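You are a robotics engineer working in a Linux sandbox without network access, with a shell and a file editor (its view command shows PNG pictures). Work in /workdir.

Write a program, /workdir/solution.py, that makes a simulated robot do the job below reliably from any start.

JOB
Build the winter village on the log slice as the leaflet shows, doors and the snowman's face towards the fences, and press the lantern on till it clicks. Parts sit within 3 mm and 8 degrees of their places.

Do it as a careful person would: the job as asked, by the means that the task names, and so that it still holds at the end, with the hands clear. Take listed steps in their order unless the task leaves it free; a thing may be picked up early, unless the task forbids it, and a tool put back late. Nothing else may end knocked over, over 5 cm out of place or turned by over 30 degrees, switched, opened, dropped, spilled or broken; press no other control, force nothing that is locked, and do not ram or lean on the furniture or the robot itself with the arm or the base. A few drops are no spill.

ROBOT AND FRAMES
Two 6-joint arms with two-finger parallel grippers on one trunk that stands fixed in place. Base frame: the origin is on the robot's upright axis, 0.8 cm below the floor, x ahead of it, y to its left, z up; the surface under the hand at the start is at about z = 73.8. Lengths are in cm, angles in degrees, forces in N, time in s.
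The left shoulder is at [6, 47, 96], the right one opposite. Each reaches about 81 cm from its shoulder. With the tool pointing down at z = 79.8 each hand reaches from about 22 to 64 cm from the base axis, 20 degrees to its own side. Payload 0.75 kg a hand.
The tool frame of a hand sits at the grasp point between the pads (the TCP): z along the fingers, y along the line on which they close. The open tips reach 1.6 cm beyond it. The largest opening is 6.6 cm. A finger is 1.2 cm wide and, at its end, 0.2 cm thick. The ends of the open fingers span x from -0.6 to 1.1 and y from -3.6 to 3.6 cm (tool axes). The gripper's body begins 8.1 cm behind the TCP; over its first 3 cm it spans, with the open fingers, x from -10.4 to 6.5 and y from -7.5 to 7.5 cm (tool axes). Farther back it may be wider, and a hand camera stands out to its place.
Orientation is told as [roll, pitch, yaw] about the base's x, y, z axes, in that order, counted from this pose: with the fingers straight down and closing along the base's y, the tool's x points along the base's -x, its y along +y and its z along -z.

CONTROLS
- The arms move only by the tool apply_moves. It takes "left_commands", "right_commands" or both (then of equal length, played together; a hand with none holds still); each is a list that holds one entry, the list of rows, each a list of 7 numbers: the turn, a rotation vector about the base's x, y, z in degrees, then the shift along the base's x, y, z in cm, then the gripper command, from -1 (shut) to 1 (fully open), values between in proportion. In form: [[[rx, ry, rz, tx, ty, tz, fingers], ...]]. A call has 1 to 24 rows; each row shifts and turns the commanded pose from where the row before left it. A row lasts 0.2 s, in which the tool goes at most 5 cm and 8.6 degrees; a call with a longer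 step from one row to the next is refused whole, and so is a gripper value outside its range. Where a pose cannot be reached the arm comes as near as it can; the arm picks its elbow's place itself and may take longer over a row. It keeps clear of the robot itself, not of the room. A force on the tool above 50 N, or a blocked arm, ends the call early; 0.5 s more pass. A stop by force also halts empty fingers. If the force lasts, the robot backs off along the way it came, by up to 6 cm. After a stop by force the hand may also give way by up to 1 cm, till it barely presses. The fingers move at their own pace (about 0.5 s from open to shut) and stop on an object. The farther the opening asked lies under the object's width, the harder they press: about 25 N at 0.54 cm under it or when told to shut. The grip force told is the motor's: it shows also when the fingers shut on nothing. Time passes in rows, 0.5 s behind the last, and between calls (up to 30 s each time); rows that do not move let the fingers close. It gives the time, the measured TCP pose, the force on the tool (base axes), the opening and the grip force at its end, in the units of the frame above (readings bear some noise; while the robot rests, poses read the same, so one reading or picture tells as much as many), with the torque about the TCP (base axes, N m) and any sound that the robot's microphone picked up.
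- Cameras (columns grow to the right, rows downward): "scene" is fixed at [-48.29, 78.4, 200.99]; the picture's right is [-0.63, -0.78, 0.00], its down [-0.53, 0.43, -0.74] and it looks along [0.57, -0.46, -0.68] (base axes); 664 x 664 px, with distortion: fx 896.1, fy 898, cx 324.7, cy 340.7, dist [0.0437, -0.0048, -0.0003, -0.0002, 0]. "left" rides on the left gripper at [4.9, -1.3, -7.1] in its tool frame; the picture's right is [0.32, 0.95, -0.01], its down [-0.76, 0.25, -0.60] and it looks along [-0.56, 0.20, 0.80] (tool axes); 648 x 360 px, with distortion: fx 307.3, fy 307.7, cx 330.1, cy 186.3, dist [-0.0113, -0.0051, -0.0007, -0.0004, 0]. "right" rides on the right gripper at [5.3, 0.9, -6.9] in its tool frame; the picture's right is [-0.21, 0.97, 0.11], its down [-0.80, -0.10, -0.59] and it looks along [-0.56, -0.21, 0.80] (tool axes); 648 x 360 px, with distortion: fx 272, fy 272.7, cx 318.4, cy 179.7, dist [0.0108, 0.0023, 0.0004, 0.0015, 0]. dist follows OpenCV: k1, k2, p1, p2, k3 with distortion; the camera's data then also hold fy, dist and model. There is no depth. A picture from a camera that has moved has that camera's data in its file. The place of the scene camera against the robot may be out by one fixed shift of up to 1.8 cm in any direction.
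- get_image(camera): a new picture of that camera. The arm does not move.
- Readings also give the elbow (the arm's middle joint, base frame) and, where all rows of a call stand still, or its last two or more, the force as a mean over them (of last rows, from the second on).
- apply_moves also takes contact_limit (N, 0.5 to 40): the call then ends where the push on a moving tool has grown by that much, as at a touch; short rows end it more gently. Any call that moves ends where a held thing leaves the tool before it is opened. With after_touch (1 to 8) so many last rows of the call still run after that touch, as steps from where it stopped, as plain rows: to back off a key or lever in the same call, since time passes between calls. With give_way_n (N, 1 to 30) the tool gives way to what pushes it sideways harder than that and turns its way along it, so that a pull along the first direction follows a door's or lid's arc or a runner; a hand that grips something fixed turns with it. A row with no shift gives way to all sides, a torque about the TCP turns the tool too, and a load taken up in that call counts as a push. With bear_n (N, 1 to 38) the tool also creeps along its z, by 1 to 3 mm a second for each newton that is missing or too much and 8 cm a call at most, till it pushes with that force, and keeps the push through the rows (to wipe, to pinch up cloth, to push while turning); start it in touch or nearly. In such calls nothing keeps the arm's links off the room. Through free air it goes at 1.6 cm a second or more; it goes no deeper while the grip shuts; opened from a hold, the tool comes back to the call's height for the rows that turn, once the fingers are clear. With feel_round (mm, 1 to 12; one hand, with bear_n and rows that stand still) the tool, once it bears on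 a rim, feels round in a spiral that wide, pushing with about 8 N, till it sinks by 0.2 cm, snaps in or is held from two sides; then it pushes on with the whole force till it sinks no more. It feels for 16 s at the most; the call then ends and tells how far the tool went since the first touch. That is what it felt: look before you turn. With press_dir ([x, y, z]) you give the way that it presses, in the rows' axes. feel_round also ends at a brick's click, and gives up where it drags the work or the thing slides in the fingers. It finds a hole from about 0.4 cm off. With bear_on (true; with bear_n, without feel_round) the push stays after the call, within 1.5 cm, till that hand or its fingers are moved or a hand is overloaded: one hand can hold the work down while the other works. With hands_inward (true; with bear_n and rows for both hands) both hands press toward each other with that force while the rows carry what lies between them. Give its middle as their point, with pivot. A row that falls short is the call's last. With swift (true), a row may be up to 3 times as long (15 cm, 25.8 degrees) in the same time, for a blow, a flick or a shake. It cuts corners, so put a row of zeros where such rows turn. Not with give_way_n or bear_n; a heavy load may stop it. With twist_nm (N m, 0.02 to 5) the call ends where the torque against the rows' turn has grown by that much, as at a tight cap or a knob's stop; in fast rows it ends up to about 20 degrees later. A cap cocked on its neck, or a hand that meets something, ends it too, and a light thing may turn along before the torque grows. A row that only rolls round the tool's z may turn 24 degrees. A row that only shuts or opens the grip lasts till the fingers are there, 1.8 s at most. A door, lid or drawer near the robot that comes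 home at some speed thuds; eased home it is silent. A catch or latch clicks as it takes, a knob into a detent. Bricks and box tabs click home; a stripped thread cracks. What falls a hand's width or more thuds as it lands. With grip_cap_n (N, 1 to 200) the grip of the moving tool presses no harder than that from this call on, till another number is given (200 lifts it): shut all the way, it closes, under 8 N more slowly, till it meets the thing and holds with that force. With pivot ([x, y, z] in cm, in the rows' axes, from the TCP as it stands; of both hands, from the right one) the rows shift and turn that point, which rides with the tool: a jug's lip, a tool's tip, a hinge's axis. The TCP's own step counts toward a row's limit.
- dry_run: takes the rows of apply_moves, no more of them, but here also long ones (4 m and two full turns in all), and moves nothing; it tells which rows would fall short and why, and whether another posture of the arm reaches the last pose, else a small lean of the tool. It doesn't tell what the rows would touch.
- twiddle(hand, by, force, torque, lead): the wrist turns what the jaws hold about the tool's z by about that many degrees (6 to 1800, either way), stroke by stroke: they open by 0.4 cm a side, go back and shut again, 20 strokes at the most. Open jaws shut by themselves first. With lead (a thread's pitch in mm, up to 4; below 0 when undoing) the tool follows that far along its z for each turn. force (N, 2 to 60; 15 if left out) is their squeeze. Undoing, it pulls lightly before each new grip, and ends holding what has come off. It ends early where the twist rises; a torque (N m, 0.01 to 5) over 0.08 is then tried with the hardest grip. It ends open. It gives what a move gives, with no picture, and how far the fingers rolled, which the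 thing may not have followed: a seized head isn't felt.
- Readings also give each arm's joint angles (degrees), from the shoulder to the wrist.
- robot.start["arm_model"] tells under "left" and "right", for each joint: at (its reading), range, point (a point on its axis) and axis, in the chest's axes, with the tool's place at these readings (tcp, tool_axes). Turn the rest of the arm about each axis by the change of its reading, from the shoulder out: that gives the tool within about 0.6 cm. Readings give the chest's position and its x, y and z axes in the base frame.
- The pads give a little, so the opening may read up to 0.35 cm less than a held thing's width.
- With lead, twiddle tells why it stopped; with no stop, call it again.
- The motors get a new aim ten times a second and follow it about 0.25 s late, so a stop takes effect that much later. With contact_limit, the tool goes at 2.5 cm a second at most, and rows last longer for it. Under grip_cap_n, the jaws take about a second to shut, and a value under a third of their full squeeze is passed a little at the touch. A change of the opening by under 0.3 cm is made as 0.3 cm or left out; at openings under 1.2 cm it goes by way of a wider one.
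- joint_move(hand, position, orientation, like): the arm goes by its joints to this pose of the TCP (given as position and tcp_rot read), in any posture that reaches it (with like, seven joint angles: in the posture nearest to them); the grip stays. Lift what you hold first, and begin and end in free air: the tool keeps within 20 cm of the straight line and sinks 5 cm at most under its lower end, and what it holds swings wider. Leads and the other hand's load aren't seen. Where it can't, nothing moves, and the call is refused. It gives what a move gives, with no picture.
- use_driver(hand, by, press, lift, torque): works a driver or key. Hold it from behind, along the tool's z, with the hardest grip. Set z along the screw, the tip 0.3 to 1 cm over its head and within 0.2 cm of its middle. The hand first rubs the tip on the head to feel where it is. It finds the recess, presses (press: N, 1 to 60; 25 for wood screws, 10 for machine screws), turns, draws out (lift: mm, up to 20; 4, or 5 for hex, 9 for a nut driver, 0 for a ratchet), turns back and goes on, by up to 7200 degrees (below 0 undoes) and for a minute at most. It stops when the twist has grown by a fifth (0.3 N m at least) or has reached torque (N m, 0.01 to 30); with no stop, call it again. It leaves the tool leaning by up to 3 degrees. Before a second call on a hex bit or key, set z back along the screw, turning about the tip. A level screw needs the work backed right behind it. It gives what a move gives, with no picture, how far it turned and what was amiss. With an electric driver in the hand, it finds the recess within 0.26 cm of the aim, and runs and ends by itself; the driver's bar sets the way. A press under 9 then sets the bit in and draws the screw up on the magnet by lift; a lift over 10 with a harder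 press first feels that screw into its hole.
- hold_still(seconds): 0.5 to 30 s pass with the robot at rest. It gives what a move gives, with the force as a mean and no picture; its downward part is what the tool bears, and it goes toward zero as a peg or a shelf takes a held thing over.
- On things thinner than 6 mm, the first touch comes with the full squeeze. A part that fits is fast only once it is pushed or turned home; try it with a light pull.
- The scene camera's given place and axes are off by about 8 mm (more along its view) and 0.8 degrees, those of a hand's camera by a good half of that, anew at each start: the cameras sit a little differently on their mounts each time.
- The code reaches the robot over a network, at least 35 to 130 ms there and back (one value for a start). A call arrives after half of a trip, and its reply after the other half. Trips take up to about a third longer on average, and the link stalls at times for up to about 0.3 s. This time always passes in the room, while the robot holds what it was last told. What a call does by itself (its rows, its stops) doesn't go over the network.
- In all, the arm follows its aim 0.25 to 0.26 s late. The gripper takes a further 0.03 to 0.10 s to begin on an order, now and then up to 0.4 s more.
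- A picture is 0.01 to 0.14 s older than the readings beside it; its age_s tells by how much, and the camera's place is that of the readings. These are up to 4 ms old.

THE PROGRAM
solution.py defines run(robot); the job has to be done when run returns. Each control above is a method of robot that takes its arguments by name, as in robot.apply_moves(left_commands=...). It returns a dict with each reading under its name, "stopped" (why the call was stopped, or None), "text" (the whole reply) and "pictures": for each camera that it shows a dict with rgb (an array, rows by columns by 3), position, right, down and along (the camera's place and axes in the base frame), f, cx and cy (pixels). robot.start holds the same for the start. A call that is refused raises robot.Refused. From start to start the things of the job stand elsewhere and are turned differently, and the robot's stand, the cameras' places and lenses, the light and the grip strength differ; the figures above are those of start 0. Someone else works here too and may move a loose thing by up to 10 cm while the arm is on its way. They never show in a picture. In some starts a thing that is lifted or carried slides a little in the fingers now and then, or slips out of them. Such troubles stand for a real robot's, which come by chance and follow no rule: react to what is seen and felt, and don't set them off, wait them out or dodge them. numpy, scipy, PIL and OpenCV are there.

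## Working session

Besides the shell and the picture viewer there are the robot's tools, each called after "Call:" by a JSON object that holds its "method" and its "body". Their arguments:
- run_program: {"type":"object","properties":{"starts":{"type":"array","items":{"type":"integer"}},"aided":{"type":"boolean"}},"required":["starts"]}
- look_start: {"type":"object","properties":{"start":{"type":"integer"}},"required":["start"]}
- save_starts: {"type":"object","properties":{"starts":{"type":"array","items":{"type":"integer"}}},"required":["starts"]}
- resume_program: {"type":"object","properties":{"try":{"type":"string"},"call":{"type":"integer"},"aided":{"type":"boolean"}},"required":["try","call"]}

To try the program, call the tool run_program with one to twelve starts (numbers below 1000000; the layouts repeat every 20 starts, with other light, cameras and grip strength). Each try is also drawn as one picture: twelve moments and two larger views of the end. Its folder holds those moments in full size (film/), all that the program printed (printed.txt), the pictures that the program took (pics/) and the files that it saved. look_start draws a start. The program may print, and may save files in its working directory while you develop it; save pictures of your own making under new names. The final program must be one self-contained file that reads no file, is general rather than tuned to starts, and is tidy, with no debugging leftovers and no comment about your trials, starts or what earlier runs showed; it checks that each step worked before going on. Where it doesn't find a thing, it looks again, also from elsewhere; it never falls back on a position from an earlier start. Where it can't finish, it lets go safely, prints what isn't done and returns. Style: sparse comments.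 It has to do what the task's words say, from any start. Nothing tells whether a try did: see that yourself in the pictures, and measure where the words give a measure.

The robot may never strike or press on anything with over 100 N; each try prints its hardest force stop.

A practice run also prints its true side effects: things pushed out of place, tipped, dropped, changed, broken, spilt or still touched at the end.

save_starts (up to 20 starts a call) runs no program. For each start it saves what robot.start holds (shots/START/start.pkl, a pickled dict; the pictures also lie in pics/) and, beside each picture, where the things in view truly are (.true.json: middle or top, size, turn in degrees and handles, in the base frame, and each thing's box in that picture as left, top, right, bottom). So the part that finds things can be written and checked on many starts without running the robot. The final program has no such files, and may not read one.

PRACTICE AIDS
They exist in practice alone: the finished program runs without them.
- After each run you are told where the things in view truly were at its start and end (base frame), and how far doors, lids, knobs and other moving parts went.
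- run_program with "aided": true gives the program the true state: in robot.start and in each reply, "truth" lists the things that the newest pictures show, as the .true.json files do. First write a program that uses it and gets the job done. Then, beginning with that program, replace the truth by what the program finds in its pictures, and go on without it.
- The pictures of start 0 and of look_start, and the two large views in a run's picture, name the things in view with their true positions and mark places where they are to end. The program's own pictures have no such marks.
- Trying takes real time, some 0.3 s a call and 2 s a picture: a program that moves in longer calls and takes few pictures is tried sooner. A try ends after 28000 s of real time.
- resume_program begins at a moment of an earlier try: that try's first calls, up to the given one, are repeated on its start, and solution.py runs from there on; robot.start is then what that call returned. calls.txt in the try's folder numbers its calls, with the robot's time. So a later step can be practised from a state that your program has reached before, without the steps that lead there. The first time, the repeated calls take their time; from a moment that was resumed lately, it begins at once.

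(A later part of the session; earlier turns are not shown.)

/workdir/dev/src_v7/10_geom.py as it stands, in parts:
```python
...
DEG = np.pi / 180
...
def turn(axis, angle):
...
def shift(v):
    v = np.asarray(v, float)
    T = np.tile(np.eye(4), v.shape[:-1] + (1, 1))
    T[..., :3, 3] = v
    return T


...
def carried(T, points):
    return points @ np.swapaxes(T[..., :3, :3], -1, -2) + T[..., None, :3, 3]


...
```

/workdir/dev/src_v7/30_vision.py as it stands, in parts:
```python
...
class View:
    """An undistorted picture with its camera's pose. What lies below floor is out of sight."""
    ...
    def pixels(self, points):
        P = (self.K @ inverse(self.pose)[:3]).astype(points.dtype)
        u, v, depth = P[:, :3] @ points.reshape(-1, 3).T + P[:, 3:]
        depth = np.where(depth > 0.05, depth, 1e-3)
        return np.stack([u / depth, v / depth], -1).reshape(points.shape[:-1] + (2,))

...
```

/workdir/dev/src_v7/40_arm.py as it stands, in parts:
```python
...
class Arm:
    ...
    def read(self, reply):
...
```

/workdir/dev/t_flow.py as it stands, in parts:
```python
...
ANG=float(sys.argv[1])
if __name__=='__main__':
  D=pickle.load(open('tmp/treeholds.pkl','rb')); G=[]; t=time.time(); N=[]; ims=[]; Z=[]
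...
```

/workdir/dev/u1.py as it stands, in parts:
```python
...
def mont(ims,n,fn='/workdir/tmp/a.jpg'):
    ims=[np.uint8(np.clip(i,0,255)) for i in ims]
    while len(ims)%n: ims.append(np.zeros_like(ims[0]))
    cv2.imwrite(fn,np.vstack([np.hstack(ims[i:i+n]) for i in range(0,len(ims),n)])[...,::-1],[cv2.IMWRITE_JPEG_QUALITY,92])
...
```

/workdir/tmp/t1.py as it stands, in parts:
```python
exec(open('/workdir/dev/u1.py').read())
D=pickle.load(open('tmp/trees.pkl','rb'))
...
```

Call:
{"method": "run_program", "body": {"starts": [150,151,152,153,154,155,156,157,160,162,164,165]}}

```text
start 150: the program ran to its end; ended at 1235 s after 764 calls; force stops 0; side effects: none; picture: runs/021_start150/film.png
truly, at the start (base frame, cm): log slice middle [44.1, 8.3, 74.4], turned -70.0 degrees; white church middle [52.8, 32.4, 75.8], turned 128.0 degrees; white tower middle [48.9, -23.5, 77.8], turned -161.0 degrees; red cottage middle [57.6, -9.3, 75.5], turned 108.0 degrees; blue church roof middle [43.7, 32.9, 74.7], turned 38.0 degrees; brown cottage roof middle [49.0, -14.8, 74.7], turned -18.0 degrees; blue spire middle [42.1, 45.4, 75.7], turned -136.0 degrees; tall green fir middle [33.1, 45.7, 77.6], turned -40.0 degrees; tall green fir middle [56.6, -23.0, 77.6], turned -29.0 degrees; small teal spruce middle [27.3, 40.1, 76.6], turned 142.0 degrees; small teal spruce middle [52.2, 43.3, 76.6], turned 92.0 degrees; snowman body middle [40.9, -22.0, 75.6], turned 6.0 degrees; snowman head middle [42.3, -14.3, 74.8], turned -151.0 degrees; top hat middle [32.1, -24.4, 74.1], turned 8.0 degrees; lamp post middle [35.7, 35.0, 75.7], turned 101.0 degrees; short picket fence middle [27.9, 31.9, 75.3], turned 29.0 degrees
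truly, at the end (base frame, cm): log slice middle [44.7, 8.4, 74.4], turned -70.0 degrees; white church middle [50.5, 10.0, 77.4], turned -70.0 degrees; white tower middle [49.0, 14.1, 79.4], turned -70.0 degrees; red cottage middle [48.7, -1.3, 77.1], turned -71.0 degrees; blue church roof middle [50.5, 10.1, 80.7], turned -70.0 degrees; brown cottage roof middle [48.7, -1.3, 80.1], turned -71.0 degrees; blue spire middle [49.0, 14.1, 85.7], turned -44.0 degrees; tall green fir middle [45.0, 19.6, 79.2], turned 65.0 degrees; tall green fir middle [54.1, 3.5, 79.2], turned -161.0 degrees; small teal spruce middle [42.3, -3.4, 78.2], turned -118.0 degrees; small teal spruce middle [37.8, 18.8, 78.2], turned 75.0 degrees; snowman body middle [44.2, 4.5, 77.2], turned -82.0 degrees; snowman head middle [43.8, 4.4, 80.3], turned -69.0 degrees; top hat middle [44.2, 4.5, 82.1], turned 134.0 degrees; lamp post middle [41.8, 12.1, 78.1], turned -23.0 degrees; short picket fence middle [35.3, 10.3, 76.9], turned 110.0 degrees

start 151: the program ran to its end; ended at 1133 s after 726 calls; force stops 0; side effects: none; picture: runs/021_start151/film.png
truly, at the start (base frame, cm): log slice middle [39.8, 10.3, 75.1], turned -95.0 degrees; white church middle [46.8, 34.2, 76.4], turned -166.0 degrees; white tower middle [46.0, 45.4, 78.5], turned 24.0 degrees; red cottage middle [51.5, -9.3, 76.1], turned -75.0 degrees; blue church roof middle [36.5, 37.5, 75.4], turned -31.0 degrees; brown cottage roof middle [44.2, -9.8, 75.4], turned 101.0 degrees; blue spire middle [34.8, 47.3, 76.4], turned -103.0 degrees; tall green fir middle [26.1, 45.7, 78.2], turned 1.0 degrees; tall green fir middle [52.8, -20.1, 78.2], turned 28.0 degrees; small teal spruce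 middle [22.8, 40.7, 77.2], turned 26.0 degrees; small teal spruce middle [45.7, -19.4, 77.2], turned -31.0 degrees; snowman body middle [39.6, -23.7, 76.2], turned 157.0 degrees; snowman head middle [36.3, -14.3, 75.4], turned -123.0 degrees; top hat middle [31.5, -24.6, 74.8], turned -139.0 degrees; lamp post middle [29.3, 35.5, 76.4], turned -176.0 degrees; short picket fence middle [23.5, 31.9, 76.0], turned 99.0 degrees
truly, at the end (base frame, cm): log slice middle [40.2, 10.1, 75.1], turned -95.0 degrees; white church middle [46.1, 9.2, 78.0], turned -94.0 degrees; white tower middle [46.5, 13.6, 80.1], turned -94.0 degrees; red cottage middle [39.8, -0.4, 77.7], turned -95.0 degrees; blue church roof middle [46.1, 9.3, 81.3], turned 86.0 degrees; brown cottage roof middle [39.8, -0.4, 80.7], turned 85.0 degrees; blue spire middle [46.5, 13.6, 86.3], turned 118.0 degrees; tall green fir middle [45.0, 20.2, 79.8], turned 105.0 degrees; tall green fir middle [46.7, 1.8, 79.8], turned 114.0 degrees; small teal spruce middle [38.2, 22.5, 78.8], turned -170.0 degrees; small teal spruce middle [33.2, 0.5, 78.8], turned 149.0 degrees; snowman body middle [38.1, 6.8, 77.8], turned 93.0 degrees; snowman head middle [37.7, 6.8, 80.9], turned -96.0 degrees; top hat middle [38.0, 6.8, 82.7], turned 153.0 degrees; lamp post middle [39.0, 14.7, 78.8], turned 58.0 degrees; short picket fence middle [31.8, 8.0, 77.6], turned -95.0 degrees

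start 152: the program ran to its end; ended at 1564 s after 935 calls; force stops 0; side effects: none; picture: runs/021_start152/film.png
truly, at the start (base frame, cm): log slice middle [45.0, 4.4, 75.7], turned -86.0 degrees; white church middle [59.2, 23.6, 77.1], turned 105.0 degrees; white tower middle [40.6, -32.0, 79.1], turned -107.0 degrees; red cottage middle [52.1, -18.5, 76.8], turned 3.0 degrees; blue church roof middle [50.0, 25.9, 76.0], turned -134.0 degrees; brown cottage roof middle [43.9, -17.6, 76.0], turned 61.0 degrees; blue spire middle [53.9, 35.3, 77.0], turned -37.0 degrees; tall green fir middle [46.2, 36.4, 78.9], turned 160.0 degrees; tall green fir middle [51.0, -30.1, 78.9], turned -27.0 degrees; small teal spruce middle [36.8, 37.5, 77.9], turned -104.0 degrees; small teal spruce middle [59.5, 38.2, 77.9], turned 74.0 degrees; snowman body middle [33.8, -26.4, 76.9], turned -85.0 degrees; snowman head middle [35.2, -21.0, 76.1], turned -144.0 degrees; top hat middle [23.9, -27.8, 75.4], turned 99.0 degrees; lamp post middle [43.4, 29.7, 77.0], turned 42.0 degrees; short picket fence middle [37.0, 28.0, 76.6], turned -137.0 degrees
truly, at the end (base frame, cm): log slice middle [45.4, 4.4, 75.7], turned -85.0 degrees; white church middle [51.4, 4.5, 78.7], turned -86.0 degrees; white tower middle [51.1, 8.8, 80.7], turned -85.0 degrees; red cottage middle [46.7, -6.0, 78.4], turned -85.0 degrees; blue church roof middle [51.4, 4.5, 82.0], turned -86.0 degrees; brown cottage roof middle [46.7, -6.0, 81.4], turned -86.0 degrees; blue spire middle [51.1, 8.8, 87.0], turned -179.0 degrees; tall green fir middle [48.6, 15.2, 80.5], turned -122.0 degrees; tall green fir middle [53.2, -2.8, 80.5], turned 107.0 degrees; small teal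 spruce middle [40.0, -6.3, 79.5], turned -9.0 degrees; small teal spruce middle [41.5, 16.3, 79.5], turned 123.0 degrees; snowman body middle [43.9, 0.8, 78.5], turned 91.0 degrees; snowman head middle [43.5, 0.7, 81.6], turned -85.0 degrees; top hat middle [43.9, 0.8, 83.4], turned -30.0 degrees; lamp post middle [43.5, 8.8, 79.4], turned -86.0 degrees; short picket fence middle [36.8, 8.7, 78.2], turned -85.0 degrees

start 153: the program ran to its end; ended at 1256 s after 792 calls; force stops 0; side effects: none; picture: runs/021_start153/film.png
truly, at the start (base frame, cm): log slice middle [46.2, -2.4, 76.2], turned -57.0 degrees; white church middle [51.3, 23.8, 77.6], turned 99.0 degrees; white tower middle [56.0, -33.6, 79.6], turned -130.0 degrees; red cottage middle [60.7, -17.2, 77.3], turned 132.0 degrees; blue church roof middle [42.2, 21.6, 76.5], turned -51.0 degrees; brown cottage roof middle [53.1, -25.3, 76.5], turned -94.0 degrees; blue spire middle [24.7, 30.4, 77.5], turned -9.0 degrees; tall green fir middle [30.1, 31.2, 79.4], turned 97.0 degrees; tall green fir middle [64.3, -28.2, 79.4], turned 131.0 degrees; small teal spruce middle [38.0, 31.9, 78.4], turned 65.0 degrees; snowman body middle [48.0, -31.7, 77.4], turned -116.0 degrees; snowman head middle [44.0, -27.7, 76.6], turned -120.0 degrees; top hat middle [40.9, -34.9, 75.9], turned -146.0 degrees; lamp post middle [33.7, 22.6, 77.5], turned 107.0 degrees; short picket fence middle [26.2, 19.8, 77.1], turned 90.0 degrees; short picket fence middle [38.8, -29.3, 77.1], turned 128.0 degrees
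truly, at the end (base frame, cm): log slice middle [46.8, -2.5, 76.2], turned -56.0 degrees; white church middle [52.0, 0.5, 79.2], turned -56.0 degrees; white tower middle [49.5, 4.1, 81.2], turned -56.0 degrees; red cottage middle [53.1, -11.0, 78.9], turned -56.0 degrees; blue church roof middle [52.0, 0.5, 82.5], turned 124.0 degrees; brown cottage roof middle [53.0, -11.0, 81.9], turned -56.0 degrees; blue spire middle [49.5, 4.1, 87.5], turned 86.0 degrees; tall green fir middle [44.3, 8.4, 81.0], turned -116.0 degrees; tall green fir middle [57.2, -5.0, 81.0], turned 159.0 degrees; small teal spruce middle [37.5, 5.9, 80.0], turned -29.0 degrees; small teal spruce middle [47.3, -14.5, 80.0], turned 57.0 degrees; snowman body middle [47.3, -6.5, 79.0], turned 82.0 degrees; snowman head middle [46.9, -6.7, 82.1], turned -56.0 degrees; top hat middle [47.2, -6.5, 83.9], turned -63.0 degrees; lamp post middle [43.0, 0.4, 79.9], turned 58.0 degrees; short picket fence middle [41.5, -9.5, 78.7], turned -56.0 degrees

start 154: the program ran to its end; ended at 1344 s after 848 calls; force stops 0; side effects: none; picture: runs/021_start154/film.png
truly, at the start (base frame, cm): log slice middle [54.9, 3.6, 75.3], turned -87.0 degrees; white church middle [61.1, 27.0, 76.6], turned 131.0 degrees; white tower middle [60.5, -28.9, 78.7], turned -171.0 degrees; red cottage middle [66.2, -17.4, 76.3], turned -79.0 degrees; blue church roof middle [52.6, 31.6, 75.6], turned 77.0 degrees; brown cottage roof middle [60.0, -18.7, 75.6], turned 29.0 degrees; blue spire middle [35.5, 38.6, 76.6], turned 158.0 degrees; tall green fir middle [42.7, 39.2, 78.5], turned -109.0 degrees; tall green fir middle [66.8, -28.2, 78.5], turned 104.0 degrees; small teal spruce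 middle [51.0, 41.2, 77.5], turned -79.0 degrees; small teal spruce middle [62.2, 38.6, 77.5], turned -53.0 degrees; snowman body middle [53.1, -25.4, 76.4], turned -24.0 degrees; snowman head middle [50.6, -19.8, 75.6], turned -73.0 degrees; top hat middle [46.5, -26.9, 75.0], turned 110.0 degrees; lamp post middle [45.9, 30.2, 76.6], turned 74.0 degrees; short picket fence middle [39.9, 27.5, 76.2], turned 47.0 degrees
truly, at the end (base frame, cm): log slice middle [51.5, 5.5, 75.3], turned -82.0 degrees; white church middle [57.5, 5.9, 78.2], turned -82.0 degrees; white tower middle [56.9, 10.2, 80.3], turned -82.0 degrees; red cottage middle [53.4, -4.8, 77.9], turned -82.0 degrees; blue church roof middle [57.5, 5.8, 81.6], turned -82.0 degrees; brown cottage roof middle [53.4, -4.8, 81.0], turned 98.0 degrees; blue spire middle [56.8, 10.2, 86.6], turned 90.0 degrees; tall green fir middle [54.0, 16.4, 80.1], turned 7.0 degrees; tall green fir middle [59.6, -1.3, 80.1], turned 85.0 degrees; small teal spruce middle [46.6, -5.4, 79.1], turned -39.0 degrees; snowman body middle [50.1, 1.8, 78.0], turned 40.0 degrees; snowman head middle [49.7, 1.7, 81.2], turned -84.0 degrees; top hat middle [50.1, 1.8, 82.9], turned -173.0 degrees; lamp post middle [49.4, 9.7, 79.0], turned 4.0 degrees; short picket fence middle [42.7, 9.3, 77.8], turned 98.0 degrees; short picket fence middle [43.7, 1.6, 77.8], turned -82.0 degrees

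start 155: the program ran to its end; ended at 1830 s after 1054 calls; force stops 0; side effects: none; picture: runs/021_start155/film.png
truly, at the start (base frame, cm): log slice middle [47.6, -3.7, 75.8], turned -81.0 degrees; white church middle [60.2, 17.4, 77.1], turned 112.0 degrees; white tower middle [46.2, -38.3, 79.2], turned 91.0 degrees; red cottage middle [53.0, -28.2, 76.8], turned 133.0 degrees; blue church roof middle [51.4, 18.8, 76.1], turned -20.0 degrees; brown cottage roof middle [45.9, -28.3, 76.1], turned 107.0 degrees; blue spire middle [53.5, 24.9, 77.1], turned 163.0 degrees; tall green fir middle [48.5, 27.7, 79.0], turned -60.0 degrees; tall green fir middle [51.3, -40.2, 79.0], turned 168.0 degrees; small teal spruce middle [63.3, 26.4, 78.0], turned 64.0 degrees; small teal spruce middle [38.1, 30.8, 78.0], turned 30.0 degrees; snowman body middle [36.0, -38.7, 76.9], turned 25.0 degrees; snowman head middle [38.1, -30.9, 76.1], turned 74.0 degrees; top hat middle [30.0, -35.0, 75.5], turned 129.0 degrees; lamp post middle [45.5, 19.4, 77.1], turned 71.0 degrees; short picket fence middle [36.8, 16.4, 76.7], turned -70.0 degrees
truly, at the end (base frame, cm): log slice middle [44.5, -4.0, 75.8], turned -88.0 degrees; white church middle [50.5, -4.2, 78.7], turned -88.0 degrees; white tower middle [50.4, 0.2, 80.8], turned -88.0 degrees; red cottage middle [45.4, -14.5, 78.4], turned -88.0 degrees; blue church roof middle [50.5, -4.2, 82.1], turned -88.0 degrees; brown cottage roof middle [45.4, -14.5, 81.5], turned 92.0 degrees; blue spire middle [50.4, 0.2, 87.1], turned -19.0 degrees; tall green fir middle [48.1, 6.6, 80.6], turned 35.0 degrees; tall green fir middle [52.0, -11.6, 80.6], turned -6.0 degrees; small teal spruce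 middle [41.1, 8.0, 79.6], turned 140.0 degrees; snowman body middle [42.8, -7.6, 78.5], turned 171.0 degrees; snowman head middle [42.4, -7.6, 81.7], turned -88.0 degrees; top hat middle [42.8, -7.6, 83.5], turned 147.0 degrees; lamp post middle [42.8, 0.4, 79.5], turned 34.0 degrees; short picket fence middle [36.1, 0.7, 78.3], turned 92.0 degrees; yellow lantern middle [42.8, 0.4, 83.2], turned 110.0 degrees

start 156: the program ran to its end; ended at 1146 s after 710 calls; force stops 0; side effects: none; picture: runs/021_start156/film.png
truly, at the start (base frame, cm): log slice middle [47.1, 13.2, 74.9], turned -95.0 degrees; white church middle [57.7, 32.8, 76.2], turned 88.0 degrees; white tower middle [29.4, 42.7, 78.3], turned -150.0 degrees; red cottage middle [58.9, -8.5, 75.9], turned 130.0 degrees; blue church roof middle [46.0, 35.2, 75.2], turned 72.0 degrees; brown cottage roof middle [50.4, -12.5, 75.2], turned -55.0 degrees; blue spire middle [46.2, 46.8, 76.2], turned -13.0 degrees; tall green fir middle [36.1, 44.1, 78.0], turned -147.0 degrees; tall green fir middle [62.7, -20.2, 78.0], turned 112.0 degrees; small teal spruce middle [54.2, 47.1, 77.0], turned 41.0 degrees; small teal spruce middle [52.9, -21.2, 77.0], turned 118.0 degrees; snowman body middle [44.6, -23.5, 76.0], turned 179.0 degrees; snowman head middle [42.2, -14.4, 75.2], turned 147.0 degrees; top hat middle [37.8, -25.0, 74.6], turned -107.0 degrees; lamp post middle [39.7, 35.2, 76.2], turned 49.0 degrees; short picket fence middle [34.1, 30.9, 75.8], turned -179.0 degrees
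truly, at the end (base frame, cm): log slice middle [43.7, 13.0, 74.9], turned -87.0 degrees; white church middle [49.7, 13.0, 77.8], turned -87.0 degrees; white tower middle [49.5, 17.3, 79.9], turned -86.0 degrees; red cottage middle [44.8, 2.6, 77.5], turned -87.0 degrees; blue church roof middle [49.7, 13.0, 81.2], turned -86.0 degrees; brown cottage roof middle [44.8, 2.5, 80.6], turned -87.0 degrees; blue spire middle [49.5, 17.3, 86.2], turned -98.0 degrees; tall green fir middle [47.1, 23.7, 79.6], turned -44.0 degrees; tall green fir middle [51.3, 5.6, 79.6], turned 98.0 degrees; small teal spruce middle [40.0, 25.0, 78.6], turned 142.0 degrees; small teal spruce middle [38.1, 2.5, 78.6], turned -169.0 degrees; snowman body middle [42.1, 9.4, 77.6], turned -149.0 degrees; snowman head middle [41.7, 9.4, 80.7], turned -91.0 degrees; top hat middle [42.1, 9.4, 82.5], turned -140.0 degrees; lamp post middle [41.9, 17.4, 78.6], turned 9.0 degrees; short picket fence middle [35.2, 17.5, 77.4], turned -87.0 degrees

start 157: the program ran to its end; ended at 1305 s after 805 calls; force stops 0; side effects: none; picture: runs/021_start157/film.png
truly, at the start (base frame, cm): log slice middle [44.3, 18.7, 75.3], turned -97.0 degrees; white church middle [53.0, 40.7, 76.6], turned -78.0 degrees; white tower middle [53.6, -15.3, 78.7], turned -36.0 degrees; red cottage middle [55.9, -5.5, 76.3], turned 73.0 degrees; blue church roof middle [44.3, 41.0, 75.6], turned 34.0 degrees; brown cottage roof middle [48.5, -7.6, 75.6], turned -11.0 degrees; blue spire middle [29.0, 47.9, 76.6], turned -85.0 degrees; tall green fir middle [35.3, 50.5, 78.4], turned 172.0 degrees; tall green fir middle [58.3, -17.3, 78.4], turned -34.0 degrees; small teal spruce middle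 [44.7, 49.0, 77.4], turned 40.0 degrees; small teal spruce middle [50.1, 50.6, 77.4], turned -82.0 degrees; snowman body middle [45.2, -17.8, 76.4], turned -84.0 degrees; snowman head middle [41.3, -8.6, 75.6], turned 88.0 degrees; top hat middle [35.0, -16.5, 75.0], turned 7.0 degrees; lamp post middle [37.7, 41.2, 76.6], turned -100.0 degrees; short picket fence middle [32.0, 38.2, 76.2], turned -76.0 degrees
truly, at the end (base frame, cm): log slice middle [44.7, 18.7, 75.3], turned -97.0 degrees; white church middle [50.7, 17.6, 78.2], turned -97.0 degrees; white tower middle [51.2, 22.0, 80.3], turned -97.0 degrees; red cottage middle [44.0, 8.2, 77.9], turned -97.0 degrees; blue church roof middle [50.7, 17.6, 81.6], turned 84.0 degrees; brown cottage roof middle [44.0, 8.2, 81.0], turned 83.0 degrees; blue spire middle [51.1, 22.0, 86.6], turned -101.0 degrees; tall green fir middle [50.0, 28.6, 80.0], turned -136.0 degrees; tall green fir middle [50.9, 10.1, 80.0], turned 39.0 degrees; small teal spruce middle [37.4, 9.3, 79.0], turned 99.0 degrees; small teal spruce middle [43.3, 31.2, 79.0], turned 35.0 degrees; snowman body middle [42.5, 15.4, 78.0], turned 151.0 degrees; snowman head middle [42.1, 15.5, 81.1], turned -97.0 degrees; top hat middle [42.5, 15.4, 82.9], turned 137.0 degrees; lamp post middle [43.8, 23.3, 79.0], turned 142.0 degrees; short picket fence middle [37.2, 24.6, 77.8], turned 83.0 degrees

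start 160: the program ran to its end; ended at 1139 s after 708 calls; force stops 0; side effects: none; picture: runs/021_start160/film.png
truly, at the start (base frame, cm): log slice middle [45.0, 4.1, 76.2], turned -90.0 degrees; white church middle [52.8, 28.5, 77.6], turned -97.0 degrees; white tower middle [26.9, 35.1, 79.6], turned 19.0 degrees; red cottage middle [61.3, -14.9, 77.3], turned 89.0 degrees; blue church roof middle [45.4, 26.7, 76.5], turned -110.0 degrees; brown cottage roof middle [52.2, -19.9, 76.5], turned 169.0 degrees; blue spire middle [40.5, 36.0, 77.5], turned -153.0 degrees; tall green fir middle [34.6, 34.2, 79.4], turned -120.0 degrees; tall green fir middle [62.6, -25.9, 79.4], turned -157.0 degrees; small teal spruce middle [48.4, 41.0, 78.4], turned 91.0 degrees; small teal spruce middle [55.8, -27.1, 78.4], turned -3.0 degrees; snowman body middle [46.1, -28.8, 77.4], turned -55.0 degrees; snowman head middle [45.1, -22.5, 76.6], turned 110.0 degrees; top hat middle [41.1, -34.2, 75.9], turned -105.0 degrees; lamp post middle [35.8, 26.8, 77.5], turned -38.0 degrees; short picket fence middle [30.8, 21.2, 77.1], turned -75.0 degrees
truly, at the end (base frame, cm): log slice middle [45.1, 4.3, 76.2], turned -90.0 degrees; white tower middle [51.1, 8.3, 81.2], turned -90.0 degrees; red cottage middle [45.6, -6.2, 78.9], turned -90.0 degrees; blue church roof middle [51.2, 3.9, 82.5], turned 90.0 degrees; brown cottage roof middle [45.6, -6.1, 81.9], turned -90.0 degrees; blue spire middle [51.1, 8.3, 87.5], turned -19.0 degrees; tall green fir middle [49.2, 14.8, 81.0], turned 85.0 degrees; tall green fir middle [52.3, -3.4, 81.0], turned -128.0 degrees; small teal spruce middle [42.1, 16.5, 80.0], turned -127.0 degrees; small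 teal spruce middle [39.0, -5.9, 80.0], turned -36.0 degrees; snowman body middle [43.4, 0.8, 79.0], turned -114.0 degrees; snowman head middle [43.0, 0.8, 82.1], turned -89.0 degrees; top hat middle [43.4, 0.8, 83.9], turned -163.0 degrees; lamp post middle [43.7, 8.8, 79.9], turned 111.0 degrees; short picket fence middle [36.9, 9.3, 78.7], turned 90.0 degrees; short picket fence middle [37.0, 1.5, 78.7], turned -90.0 degrees

start 162: the program ran to its end; ended at 1182 s after 746 calls; force stops 0; side effects: none; picture: runs/021_start162/film.png
truly, at the start (base frame, cm): log slice middle [44.1, 12.2, 75.2], turned -86.0 degrees; white church middle [58.2, 31.2, 76.6], turned 6.0 degrees; white tower middle [34.9, 41.7, 78.6], turned -20.0 degrees; red cottage middle [54.3, -15.0, 76.3], turned -120.0 degrees; blue church roof middle [48.5, 34.1, 75.5], turned -50.0 degrees; brown cottage roof middle [45.5, -16.1, 75.5], turned 76.0 degrees; blue spire middle [45.7, -25.4, 76.5], turned -5.0 degrees; tall green fir middle [39.3, 44.5, 78.4], turned -158.0 degrees; tall green fir middle [54.8, -23.5, 78.4], turned 104.0 degrees; small teal spruce middle [58.8, 40.4, 77.4], turned -131.0 degrees; small teal spruce middle [48.5, 44.2, 77.4], turned -6.0 degrees; snowman body middle [38.8, -21.2, 76.4], turned -92.0 degrees; snowman head middle [36.5, -15.6, 75.6], turned -55.0 degrees; top hat middle [32.1, -21.3, 74.9], turned 74.0 degrees; lamp post middle [40.8, 34.8, 76.5], turned 46.0 degrees; short picket fence middle [33.0, 33.8, 76.1], turned 150.0 degrees
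truly, at the end (base frame, cm): log slice middle [45.1, 12.1, 75.2], turned -85.0 degrees; white church middle [51.2, 12.3, 78.2], turned -85.0 degrees; white tower middle [50.8, 16.6, 80.2], turned -85.0 degrees; red cottage middle [46.5, 1.7, 77.9], turned -85.0 degrees; blue church roof middle [51.2, 12.3, 81.5], turned -85.0 degrees; brown cottage roof middle [46.5, 1.6, 80.9], turned 96.0 degrees; blue spire middle [50.8, 16.6, 86.5], turned 47.0 degrees; tall green fir middle [48.2, 22.9, 80.0], turned -120.0 degrees; tall green fir middle [53.0, 5.0, 80.0], turned 62.0 degrees; small teal spruce middle [41.1, 24.0, 79.0], turned -40.0 degrees; small teal spruce middle [39.8, 1.4, 79.0], turned 38.0 degrees; snowman body middle [43.6, 8.5, 78.0], turned -131.0 degrees; snowman head middle [43.3, 8.5, 81.1], turned -87.0 degrees; top hat middle [43.7, 8.5, 82.9], turned -157.0 degrees; lamp post middle [43.3, 16.5, 78.9], turned -45.0 degrees; short picket fence middle [36.5, 16.4, 77.7], turned -85.0 degrees

start 164: the program ran to its end; ended at 1243 s after 764 calls; force stops 0; side effects: none; picture: runs/021_start164/film.png
truly, at the start (base frame, cm): log slice middle [51.6, 2.9, 76.3], turned -100.0 degrees; white church middle [62.1, 26.0, 77.6], turned -103.0 degrees; white tower middle [37.6, 37.7, 79.7], turned -50.0 degrees; red cottage middle [60.6, -19.5, 77.3], turned 151.0 degrees; blue church roof middle [55.6, 26.4, 76.6], turned 71.0 degrees; brown cottage roof middle [53.2, -19.6, 76.6], turned -106.0 degrees; blue spire middle [54.7, 40.0, 77.6], turned -180.0 degrees; tall green fir middle [45.0, 40.1, 79.4], turned 66.0 degrees; tall green fir middle [60.1, -27.3, 79.4], turned -105.0 degrees; small teal spruce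 middle [62.5, 37.0, 78.4], turned 31.0 degrees; small teal spruce middle [53.6, -27.5, 78.4], turned -43.0 degrees; snowman body middle [46.9, -29.7, 77.4], turned -177.0 degrees; snowman head middle [47.8, -20.3, 76.6], turned -76.0 degrees; top hat middle [36.6, -29.9, 76.0], turned 78.0 degrees; lamp post middle [46.2, 29.8, 77.6], turned 62.0 degrees; short picket fence middle [36.7, 27.1, 77.2], turned 72.0 degrees
truly, at the end (base frame, cm): log slice middle [49.7, 5.6, 76.3], turned -97.0 degrees; white church middle [55.7, 4.4, 79.2], turned -97.0 degrees; red cottage middle [48.9, -4.9, 78.9], turned -98.0 degrees; blue church roof middle [55.7, 4.4, 82.6], turned 83.0 degrees; brown cottage roof middle [48.9, -4.8, 82.0], turned -98.0 degrees; blue spire middle [56.2, 8.8, 87.6], turned -103.0 degrees; tall green fir middle [55.0, 15.5, 81.0], turned 126.0 degrees; tall green fir middle [55.8, -3.0, 81.0], turned -79.0 degrees; small teal spruce middle [48.3, 18.1, 80.0], turned 29.0 degrees; small teal spruce middle [42.3, -3.7, 80.0], turned 104.0 degrees; snowman body middle [47.5, 2.4, 79.0], turned -3.0 degrees; snowman head middle [47.1, 2.4, 82.1], turned -98.0 degrees; lamp post middle [48.8, 10.3, 80.0], turned -28.0 degrees; short picket fence middle [42.2, 11.6, 78.8], turned 82.0 degrees; short picket fence middle [41.3, 3.9, 78.8], turned 83.0 degrees; yellow lantern middle [48.8, 10.3, 83.6], turned 105.0 degrees

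start 165: the program ran to its end; ended at 1296 s after 813 calls; force stops 0; side effects: none; picture: runs/021_start165/film.png
truly, at the start (base frame, cm): log slice middle [49.9, 8.7, 75.9], turned -103.0 degrees; white church middle [62.9, 26.8, 77.3], turned -4.0 degrees; white tower middle [43.3, -26.0, 79.3], turned 15.0 degrees; red cottage middle [55.0, -14.7, 77.0], turned 18.0 degrees; blue church roof middle [53.7, 29.6, 76.2], turned 69.0 degrees; brown cottage roof middle [46.2, -19.3, 76.2], turned -154.0 degrees; blue spire middle [57.3, 39.3, 77.2], turned 48.0 degrees; tall green fir middle [51.3, 39.1, 79.1], turned -101.0 degrees; tall green fir middle [51.5, -29.8, 79.1], turned 101.0 degrees; small teal spruce middle [43.3, 44.2, 78.1], turned 126.0 degrees; small teal spruce middle [68.2, 36.1, 78.1], turned 18.0 degrees; snowman body middle [38.5, -24.1, 77.1], turned 70.0 degrees; snowman head middle [37.2, -18.2, 76.3], turned -117.0 degrees; top hat middle [27.8, -22.5, 75.6], turned -9.0 degrees; lamp post middle [49.2, 32.5, 77.2], turned -139.0 degrees; short picket fence middle [40.8, 30.2, 76.8], turned 81.0 degrees
truly, at the end (base frame, cm): log slice middle [50.4, 8.0, 75.9], turned -103.0 degrees; white church middle [56.2, 6.3, 78.9], turned -103.0 degrees; white tower middle [57.2, 10.6, 80.9], turned -103.0 degrees; red cottage middle [48.6, -2.3, 78.6], turned -103.0 degrees; blue church roof middle [56.2, 6.4, 82.2], turned -102.0 degrees; brown cottage roof middle [48.6, -2.3, 81.6], turned -103.0 degrees; blue spire middle [57.2, 10.6, 87.2], turned 164.0 degrees; tall green fir middle [56.6, 17.4, 80.7], turned -10.0 degrees; tall green fir middle [55.7, -1.1, 80.7], turned -171.0 degrees; small teal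 spruce middle [50.2, 20.5, 79.7], turned -33.0 degrees; small teal spruce middle [42.1, -0.6, 79.7], turned -11.0 degrees; snowman body middle [47.9, 5.0, 78.7], turned 33.0 degrees; snowman head middle [47.5, 5.1, 81.8], turned -104.0 degrees; top hat middle [47.9, 5.0, 83.6], turned -80.0 degrees; lamp post middle [49.9, 12.7, 79.6], turned 162.0 degrees; short picket fence middle [43.5, 14.7, 78.4], turned 77.0 degrees
```

```bash
cd /workdir && for d in runs/021_*; do echo "$d: $(cat $d/printed.txt | head -3)"; done; ls runs/021_start155 runs/021_start155/film; head -5 runs/021_start155/calls.txt; grep -il "click" runs/021_*/calls.txt | wc -l; grep -i "thud\|click\|left the" runs/021_*/calls.txt | head -40
```

```text
runs/021_start150: 
runs/021_start151: 
runs/021_start152: 
runs/021_start153: 
runs/021_start154: 
runs/021_start155: 
runs/021_start156: 
runs/021_start157: 
runs/021_start160: 
runs/021_start162: 
runs/021_start164: 
runs/021_start165: 
runs/021_start155:
calls.txt
film
film.png
pics
printed.txt
solution.py

runs/021_start155/film:
00_0s.png
01_59s.png
02_99s.png
03_168s.png
04_278s.png
05_438s.png
06_610s.png
07_885s.png
08_1039s.png
09_1286s.png
10_1506s.png
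11_1830s.png
1 3.8 s apply_moves
2 6.8 s apply_moves
3 8.2 s apply_moves
4 8.3 s get_image
5 10.6 s apply_moves
0
```

View /workdir/runs/021_start155/film.png

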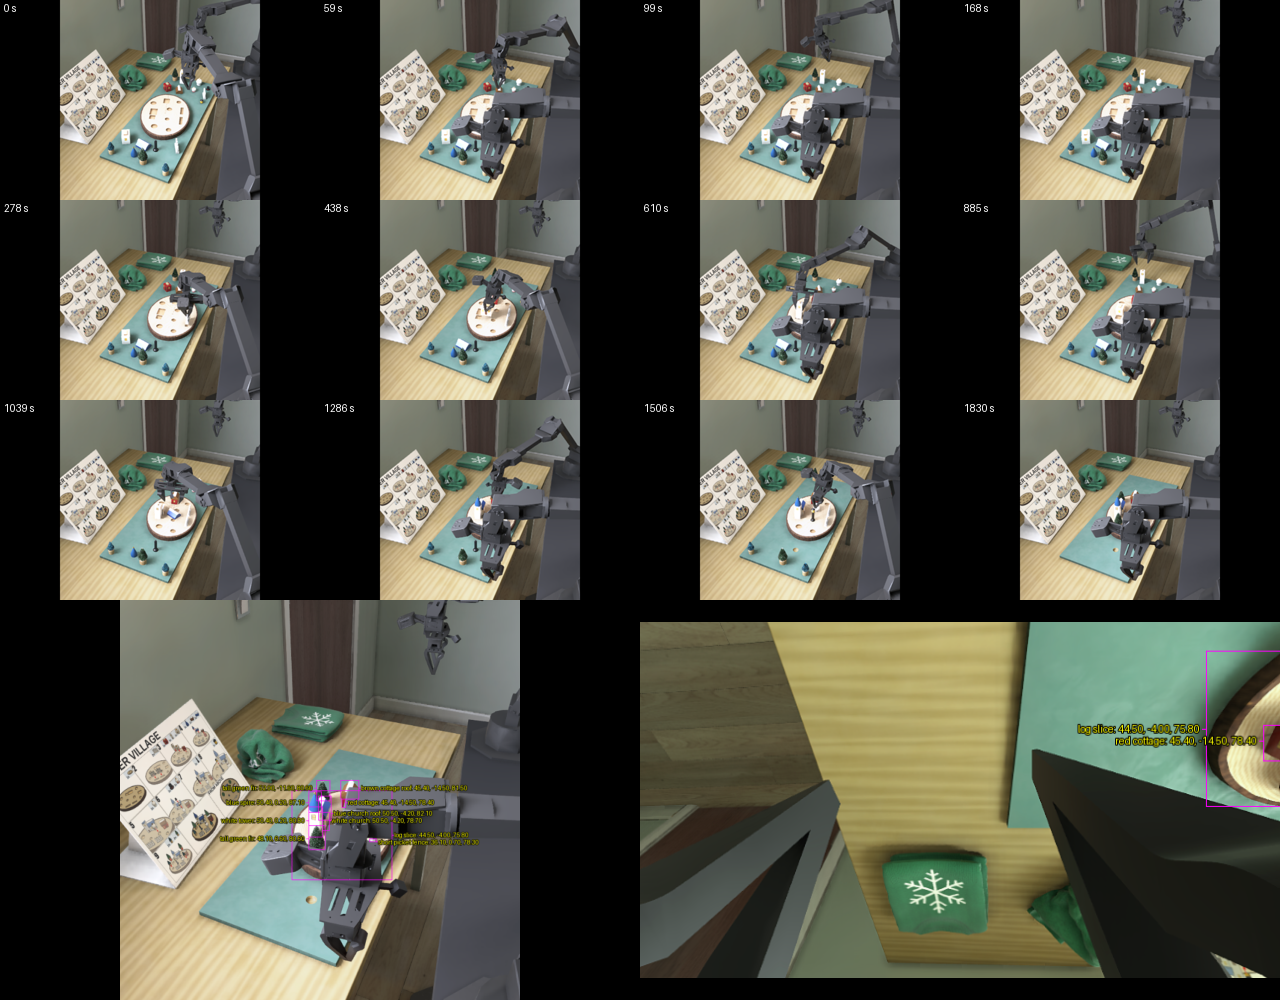

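```bash
cd /workdir && ls runs/021_start155/pics | wc -l; ls runs/021_start155/pics | tail -6; ls runs/021_start150/pics | wc -l; ls runs/021_start150/pics | tail -4; grep -c get_image runs/021_*/calls.txt; cat dev/u1.py | head -50
```

```text
792
994_left.json
994_left.png
996_left.json
996_left.png
998_left.json
998_left.png
616
819_left.json
819_left.png
821_left.json
821_left.png
runs/021_start150/calls.txt:305
runs/021_start151/calls.txt:291
runs/021_start152/calls.txt:370
runs/021_start153/calls.txt:307
runs/021_start154/calls.txt:327
runs/021_start155/calls.txt:393
runs/021_start156/calls.txt:273
runs/021_start157/calls.txt:312
runs/021_start160/calls.txt:275
runs/021_start162/calls.txt:294
runs/021_start164/calls.txt:293
runs/021_start165/calls.txt:319
import pickle, numpy as np, cv2, glob, json, sys, time
np.set_printoptions(precision=2,suppress=True,linewidth=190)
def loadlog(run):
    out=[]
    with open(f'/workdir/runs/{run}/log.pkl','rb') as f:
        while True:
            try: out.append(pickle.load(f))
            except Exception: break
    return out
def mont(ims,n,fn='/workdir/tmp/a.jpg'):
    ims=[np.uint8(np.clip(i,0,255)) for i in ims]
    while len(ims)%n: ims.append(np.zeros_like(ims[0]))
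    cv2.imwrite(fn,np.vstack([np.hstack(ims[i:i+n]) for i in range(0,len(ims),n)])[...,::-1],[cv2.IMWRITE_JPEG_QUALITY,92])
def loadall(fn):
    out=[]
    with open(fn,'rb') as f:
        while True:
            try: out.append(pickle.load(f))
            except Exception: break
    return out
def asview(d):
    v=View.__new__(View); v.__dict__.update(d); v.clear=v.frame.copy(); v.K=np.array([[v.focal[0],0,v.middle[0]],[0,v.focal[1],v.middle[1]],[0,0,1]]); v.smooth=cv2.GaussianBlur(np.float32(v.rgb),(0,0),.7); return v
def crop(v,c,half,size=320,gamma=.8):
    p=v.pixels(c); h=half*v.focal[0]/((c-v.pose[:3,3])@v.pose[:3,2]); k=size/2/h
    A=np.array([[-k,0,size/2+k*p[0]],[0,-k,size/2+k*p[1]]])
    return cv2.warpAffine(np.uint8(255*(v.rgb/255.)**gamma),A,(size,size),flags=cv2.INTER_CUBIC),A
for f in sorted(glob.glob('/workdir/dev/src/*.py')): exec(compile(open(f).read(),f,'exec'))
NAMES={'white church':'church','white tower':'tower','red cottage':'cottage','blue church roof':'blue roof','brown cottage roof':'brown roof','blue spire':'spire','tall green fir':'fir','small teal spruce':'spruce','snowman body':'snowman body','snowman head':'snowman head','top hat':'hat','lamp post':'lamp post','short picket fence':'fence','yellow lantern':'lantern'}
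def overlay(v,sh,T,size=300,zoom=1.1,draw=True,gamma=.8):
    H=sh.corners[:,2].max(); im,A=crop(v,carried(T,np.array([[0,0,H/2]]))[0],length(sh.corners-[0,0,H/2]).max()*zoom,size,gamma)
    if draw:
        for q in v.pixels(sh.edges(v,T)[0])@A[:,:2].T+A[:,2]: cv2.circle(im,tuple(np.rint(q).astype(int).tolist()),0,(255,0,255))
    return im
def loadset(run):
    S,parts,V=pickle.load(open(f'tmp/set_{run}.pkl','rb')); V=[asview(d) for d in V]
    for v in V: v.encode(S)
    for f in {v.focal[0] for v in V}:
        U=[v for v in V if v.focal[0]==f]; tb=paint_table(U)
        for v in U: v.table=tb
    return S,parts,V
def note(*a): print(*a)
class R: pass
def truth_of(s):
    out=[]
    for f in glob.glob(f'shots/{s%20}/pics/*.true.json'):
        j=json.load(open(f))
        for t in (j if isinstance(j,list) else j['things']):
            if not any(u['name']==t['name'] and length(np.subtract(u['centre'],t['centre']))<1 for u in out): out.append(t)
    return out
def loadviews(run):
```

```bash
cd /workdir && cat > dev/endview.py <<'E'
import sys,glob,json,os,numpy as np,cv2
exec(open('/workdir/dev/u1.py').read())
def pics(run):
    fs=sorted(glob.glob(f'/workdir/runs/{run}/pics/*.png'),key=lambda f:int(os.path.basename(f).split('_')[0]))
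    return fs
def load(f):
    j=json.load(open(f[:-4]+'.json')); j['rgb']=cv2.imread(f)[...,::-1].copy(); return j
def best(run,log):
    S=shift(log[:3])@turn(2,log[3]*DEG)
    pts=carried(S,np.array([[-8,-8.2,3],[5.5,-8.2,3],[-8,-8.2,1],[5.5,-8.2,1],[-4.4,-1.5,8.5],[-4.4,-1.5,1],[3.6,-1.6,8],[-2,-8.2,1],[0,-8.2,1]]))
    out=[]
    for f in pics(run)[-22:]:
        j=load(f); v=View(j); p=v.pixels(pts)
        ok=(p[:,0]>5)&(p[:,0]<643)&(p[:,1]>5)&(p[:,1]<355)
        fing=(p[:,1]>170)&(abs(abs(p[:,0]-324)-170)<90)
        out.append((ok.sum()-0.6*(fing&ok).sum()+0.001*np.ptp(p[ok],axis=0).sum() if ok.any() else 0,f))
    return max(out)[1]
if __name__=='__main__':
    n=sys.argv[1]; logs=eval(sys.argv[2]); ims=[]
    for s,l in logs.items():
        f=best(f'{n}_start{s}',l); im=cv2.imread(f)[::-1,::-1,::-1].copy()
        cv2.putText(im,str(s),(8,28),0,.9,(255,255,0),2); ims.append(im)
    mont(ims,3)
E
OMP_NUM_THREADS=1 python3 dev/endview.py 021 "{150:[44.7,8.4,74.4,-70],151:[40.2,10.1,75.1,-95],152:[45.4,4.4,75.7,-85],153:[46.8,-2.5,76.2,-56],154:[51.5,5.5,75.3,-82],155:[44.5,-4,75.8,-88],156:[43.7,13,74.9,-87],157:[44.7,18.7,75.3,-97],160:[45.1,4.3,76.2,-90],162:[45.1,12.1,75.2,-85],164:[49.7,5.6,76.3,-97],165:[50.4,8,75.9,-103]}"
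```

```text
(no output)
```

View /workdir/tmp/a.jpg

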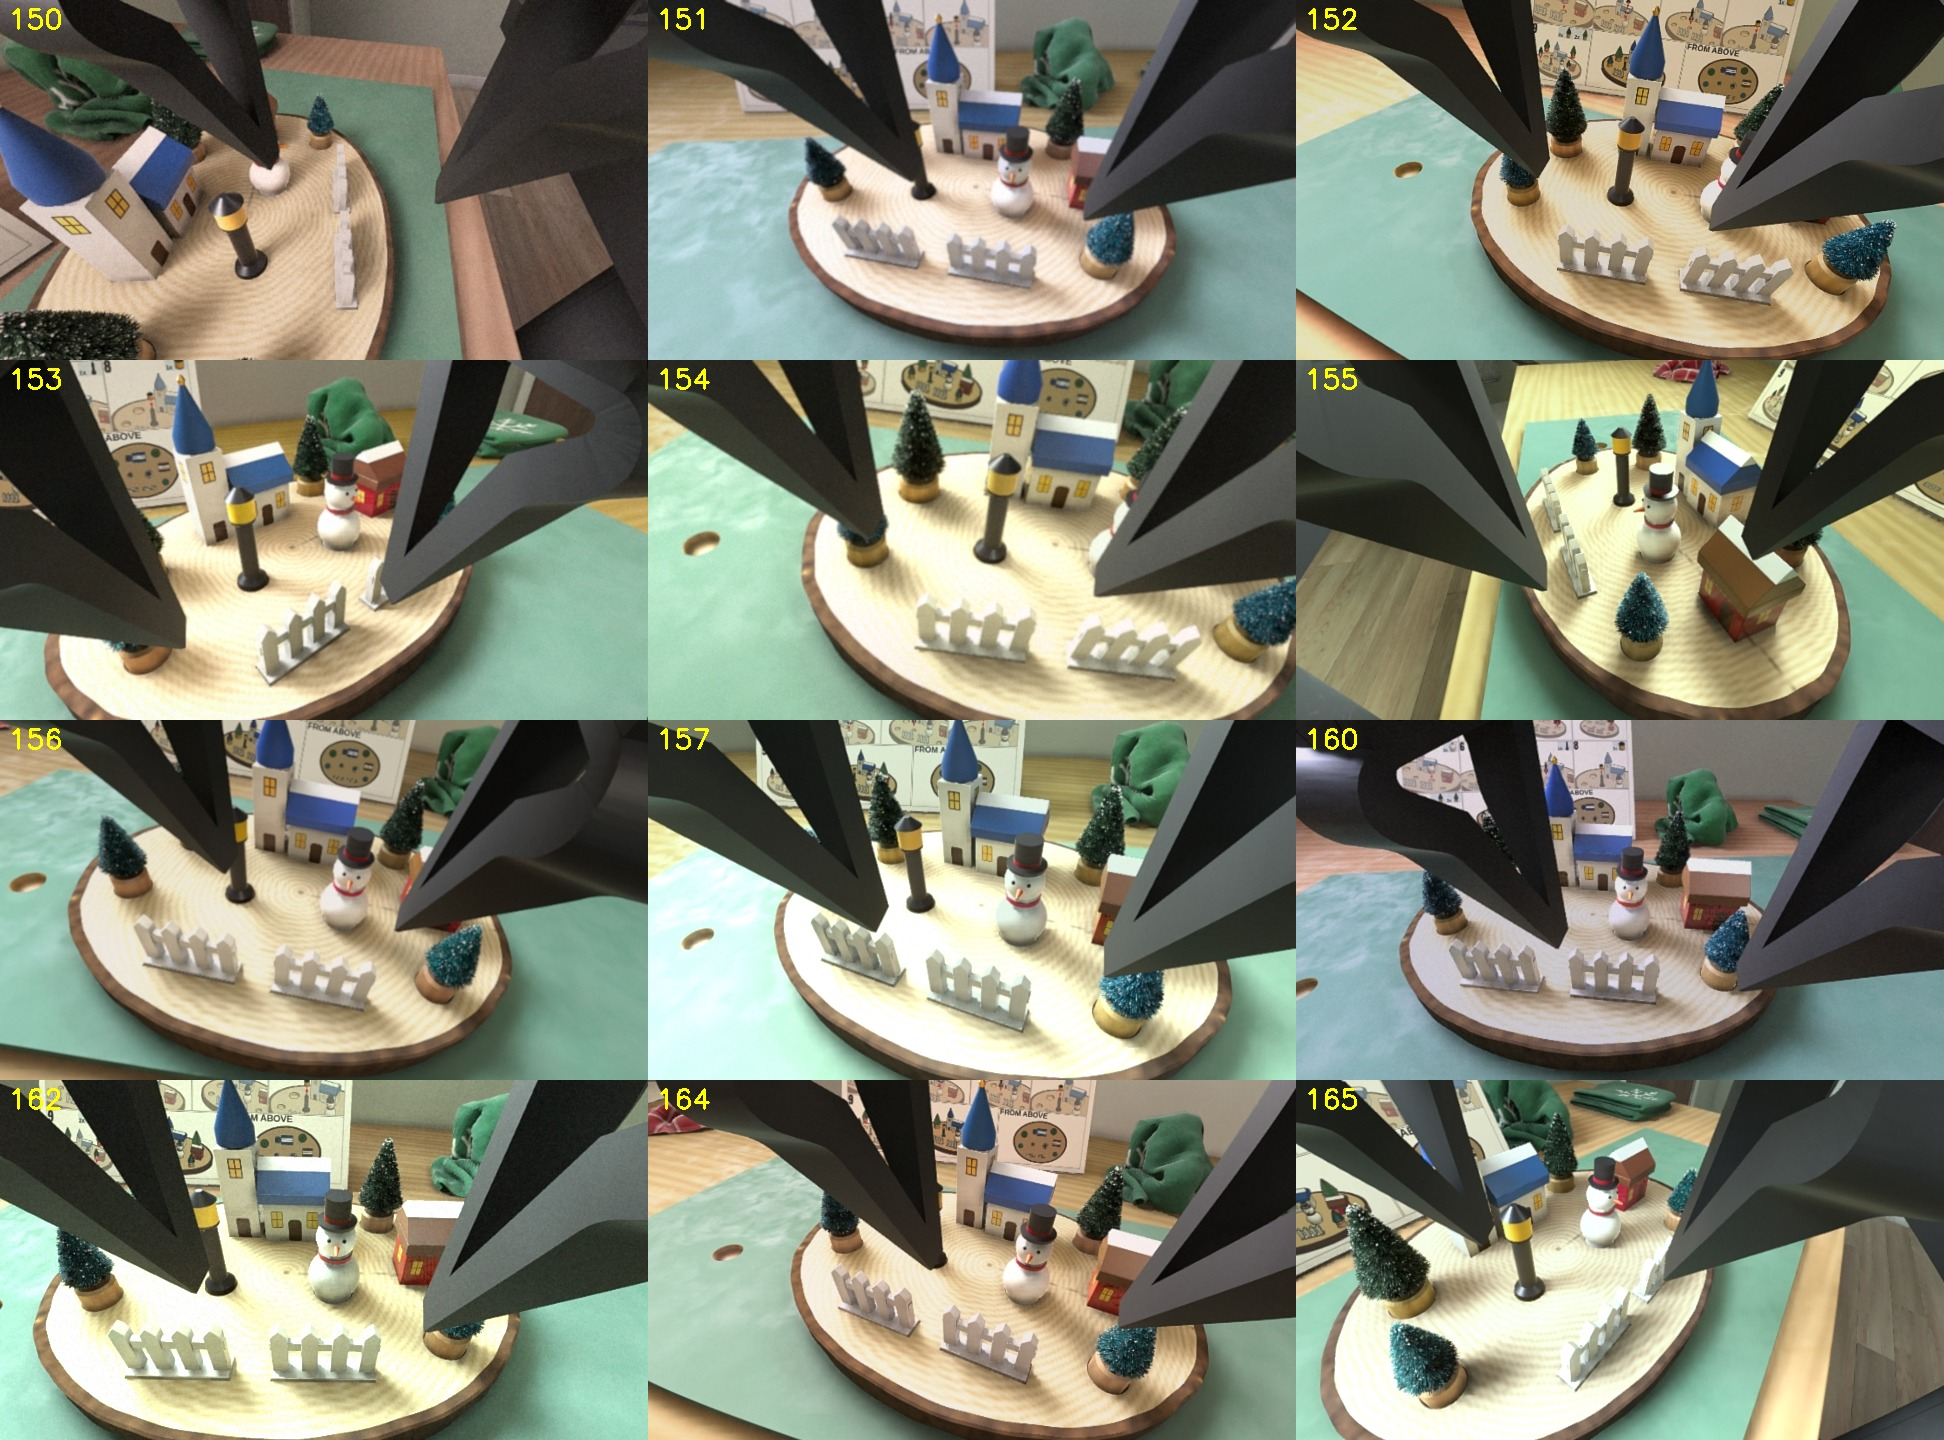

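```bash
cd /workdir && cat > dev/gaps.py <<'E'
import sys,glob
for d in sorted(glob.glob(f'/workdir/runs/{sys.argv[1]}_*')):
    L=[l.split() for l in open(d+'/calls.txt')]; t=[float(l[1]) for l in L]
    print(d[-8:],[(int(L[i][0]),int(t[i]),int(t[i]-t[i-1])) for i in range(1,len(L)) if t[i]-t[i-1]>11])
E
python3 dev/gaps.py 021; cat runs/021_start155/pics/994_left.json | head -c 600; ls runs/021_start155/pics | sort -n | tail -2;  ls runs/021_start155/pics | sort -n | head -12
```

```text
start150 [(94, 169, 17)]
start151 [(140, 230, 11), (151, 257, 11)]
start152 [(140, 246, 12)]
start153 [(94, 167, 14)]
start154 [(94, 183, 27)]
start155 [(95, 167, 11), (106, 221, 35)]
start156 [(94, 170, 20)]
start157 [(107, 196, 13)]
start160 [(106, 193, 11)]
start162 [(94, 162, 12), (105, 190, 11)]
start164 [(116, 220, 13)]
start165 [(95, 163, 12), (107, 196, 13)]
{"position": [35.2, 8.99, 91.3], "right": [0.1249, 0.9894, -0.0737], "down": [0.8136, -0.0596, 0.5783], "along": [0.5678, -0.1322, -0.8124], "f": 235.7, "cx": 329.5, "cy": 179.1, "fy": 234.8, "dist": [0.0138, 0.0056, -0.0003, 0.0019, 0], "model": "radial", "age_s": 0.082}1115_right.json
1115_right.png
000_left.json
000_left.png
000_right.json
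000_right.png
000_scene.json
000_scene.png
005_left.json
005_left.png
007_left.json
007_left.png
010_left.json
010_left.png
```

```bash
cd /workdir && cat > dev/strip.py <<'E'
import sys,glob,os,numpy as np,cv2
run,a,b,step=sys.argv[1],*map(int,sys.argv[2:5]); cols=int(sys.argv[5]) if len(sys.argv)>5 else 10
fs=sorted(glob.glob(f'/workdir/runs/{run}/pics/*.png'),key=lambda f:int(os.path.basename(f).split('_')[0]))[3:]
w=1940//cols; h=w*360//648; ims=[]
for i in range(a,min(b,len(fs)),step):
    im=cv2.resize(cv2.imread(fs[i])[::-1,::-1],(w,h),interpolation=cv2.INTER_AREA); cv2.putText(im,str(i),(3,14),0,.5,(0,255,255),1); ims.append(im)
while len(ims)%cols: ims.append(0*ims[0])
cv2.imwrite(sys.argv[6] if len(sys.argv)>6 else '/workdir/tmp/a.jpg',np.vstack([np.hstack(ims[i:i+cols]) for i in range(0,len(ims),cols)]),[cv2.IMWRITE_JPEG_QUALITY,90])
E
python3 dev/strip.py 021_start155 42 372 3 10 tmp/a.jpg; python3 dev/strip.py 021_start152 42 342 3 10 tmp/b.jpg;  python3 dev/strip.py 021_start160 263 269 1 6 tmp/c.jpg
```

```text
(no output)
```

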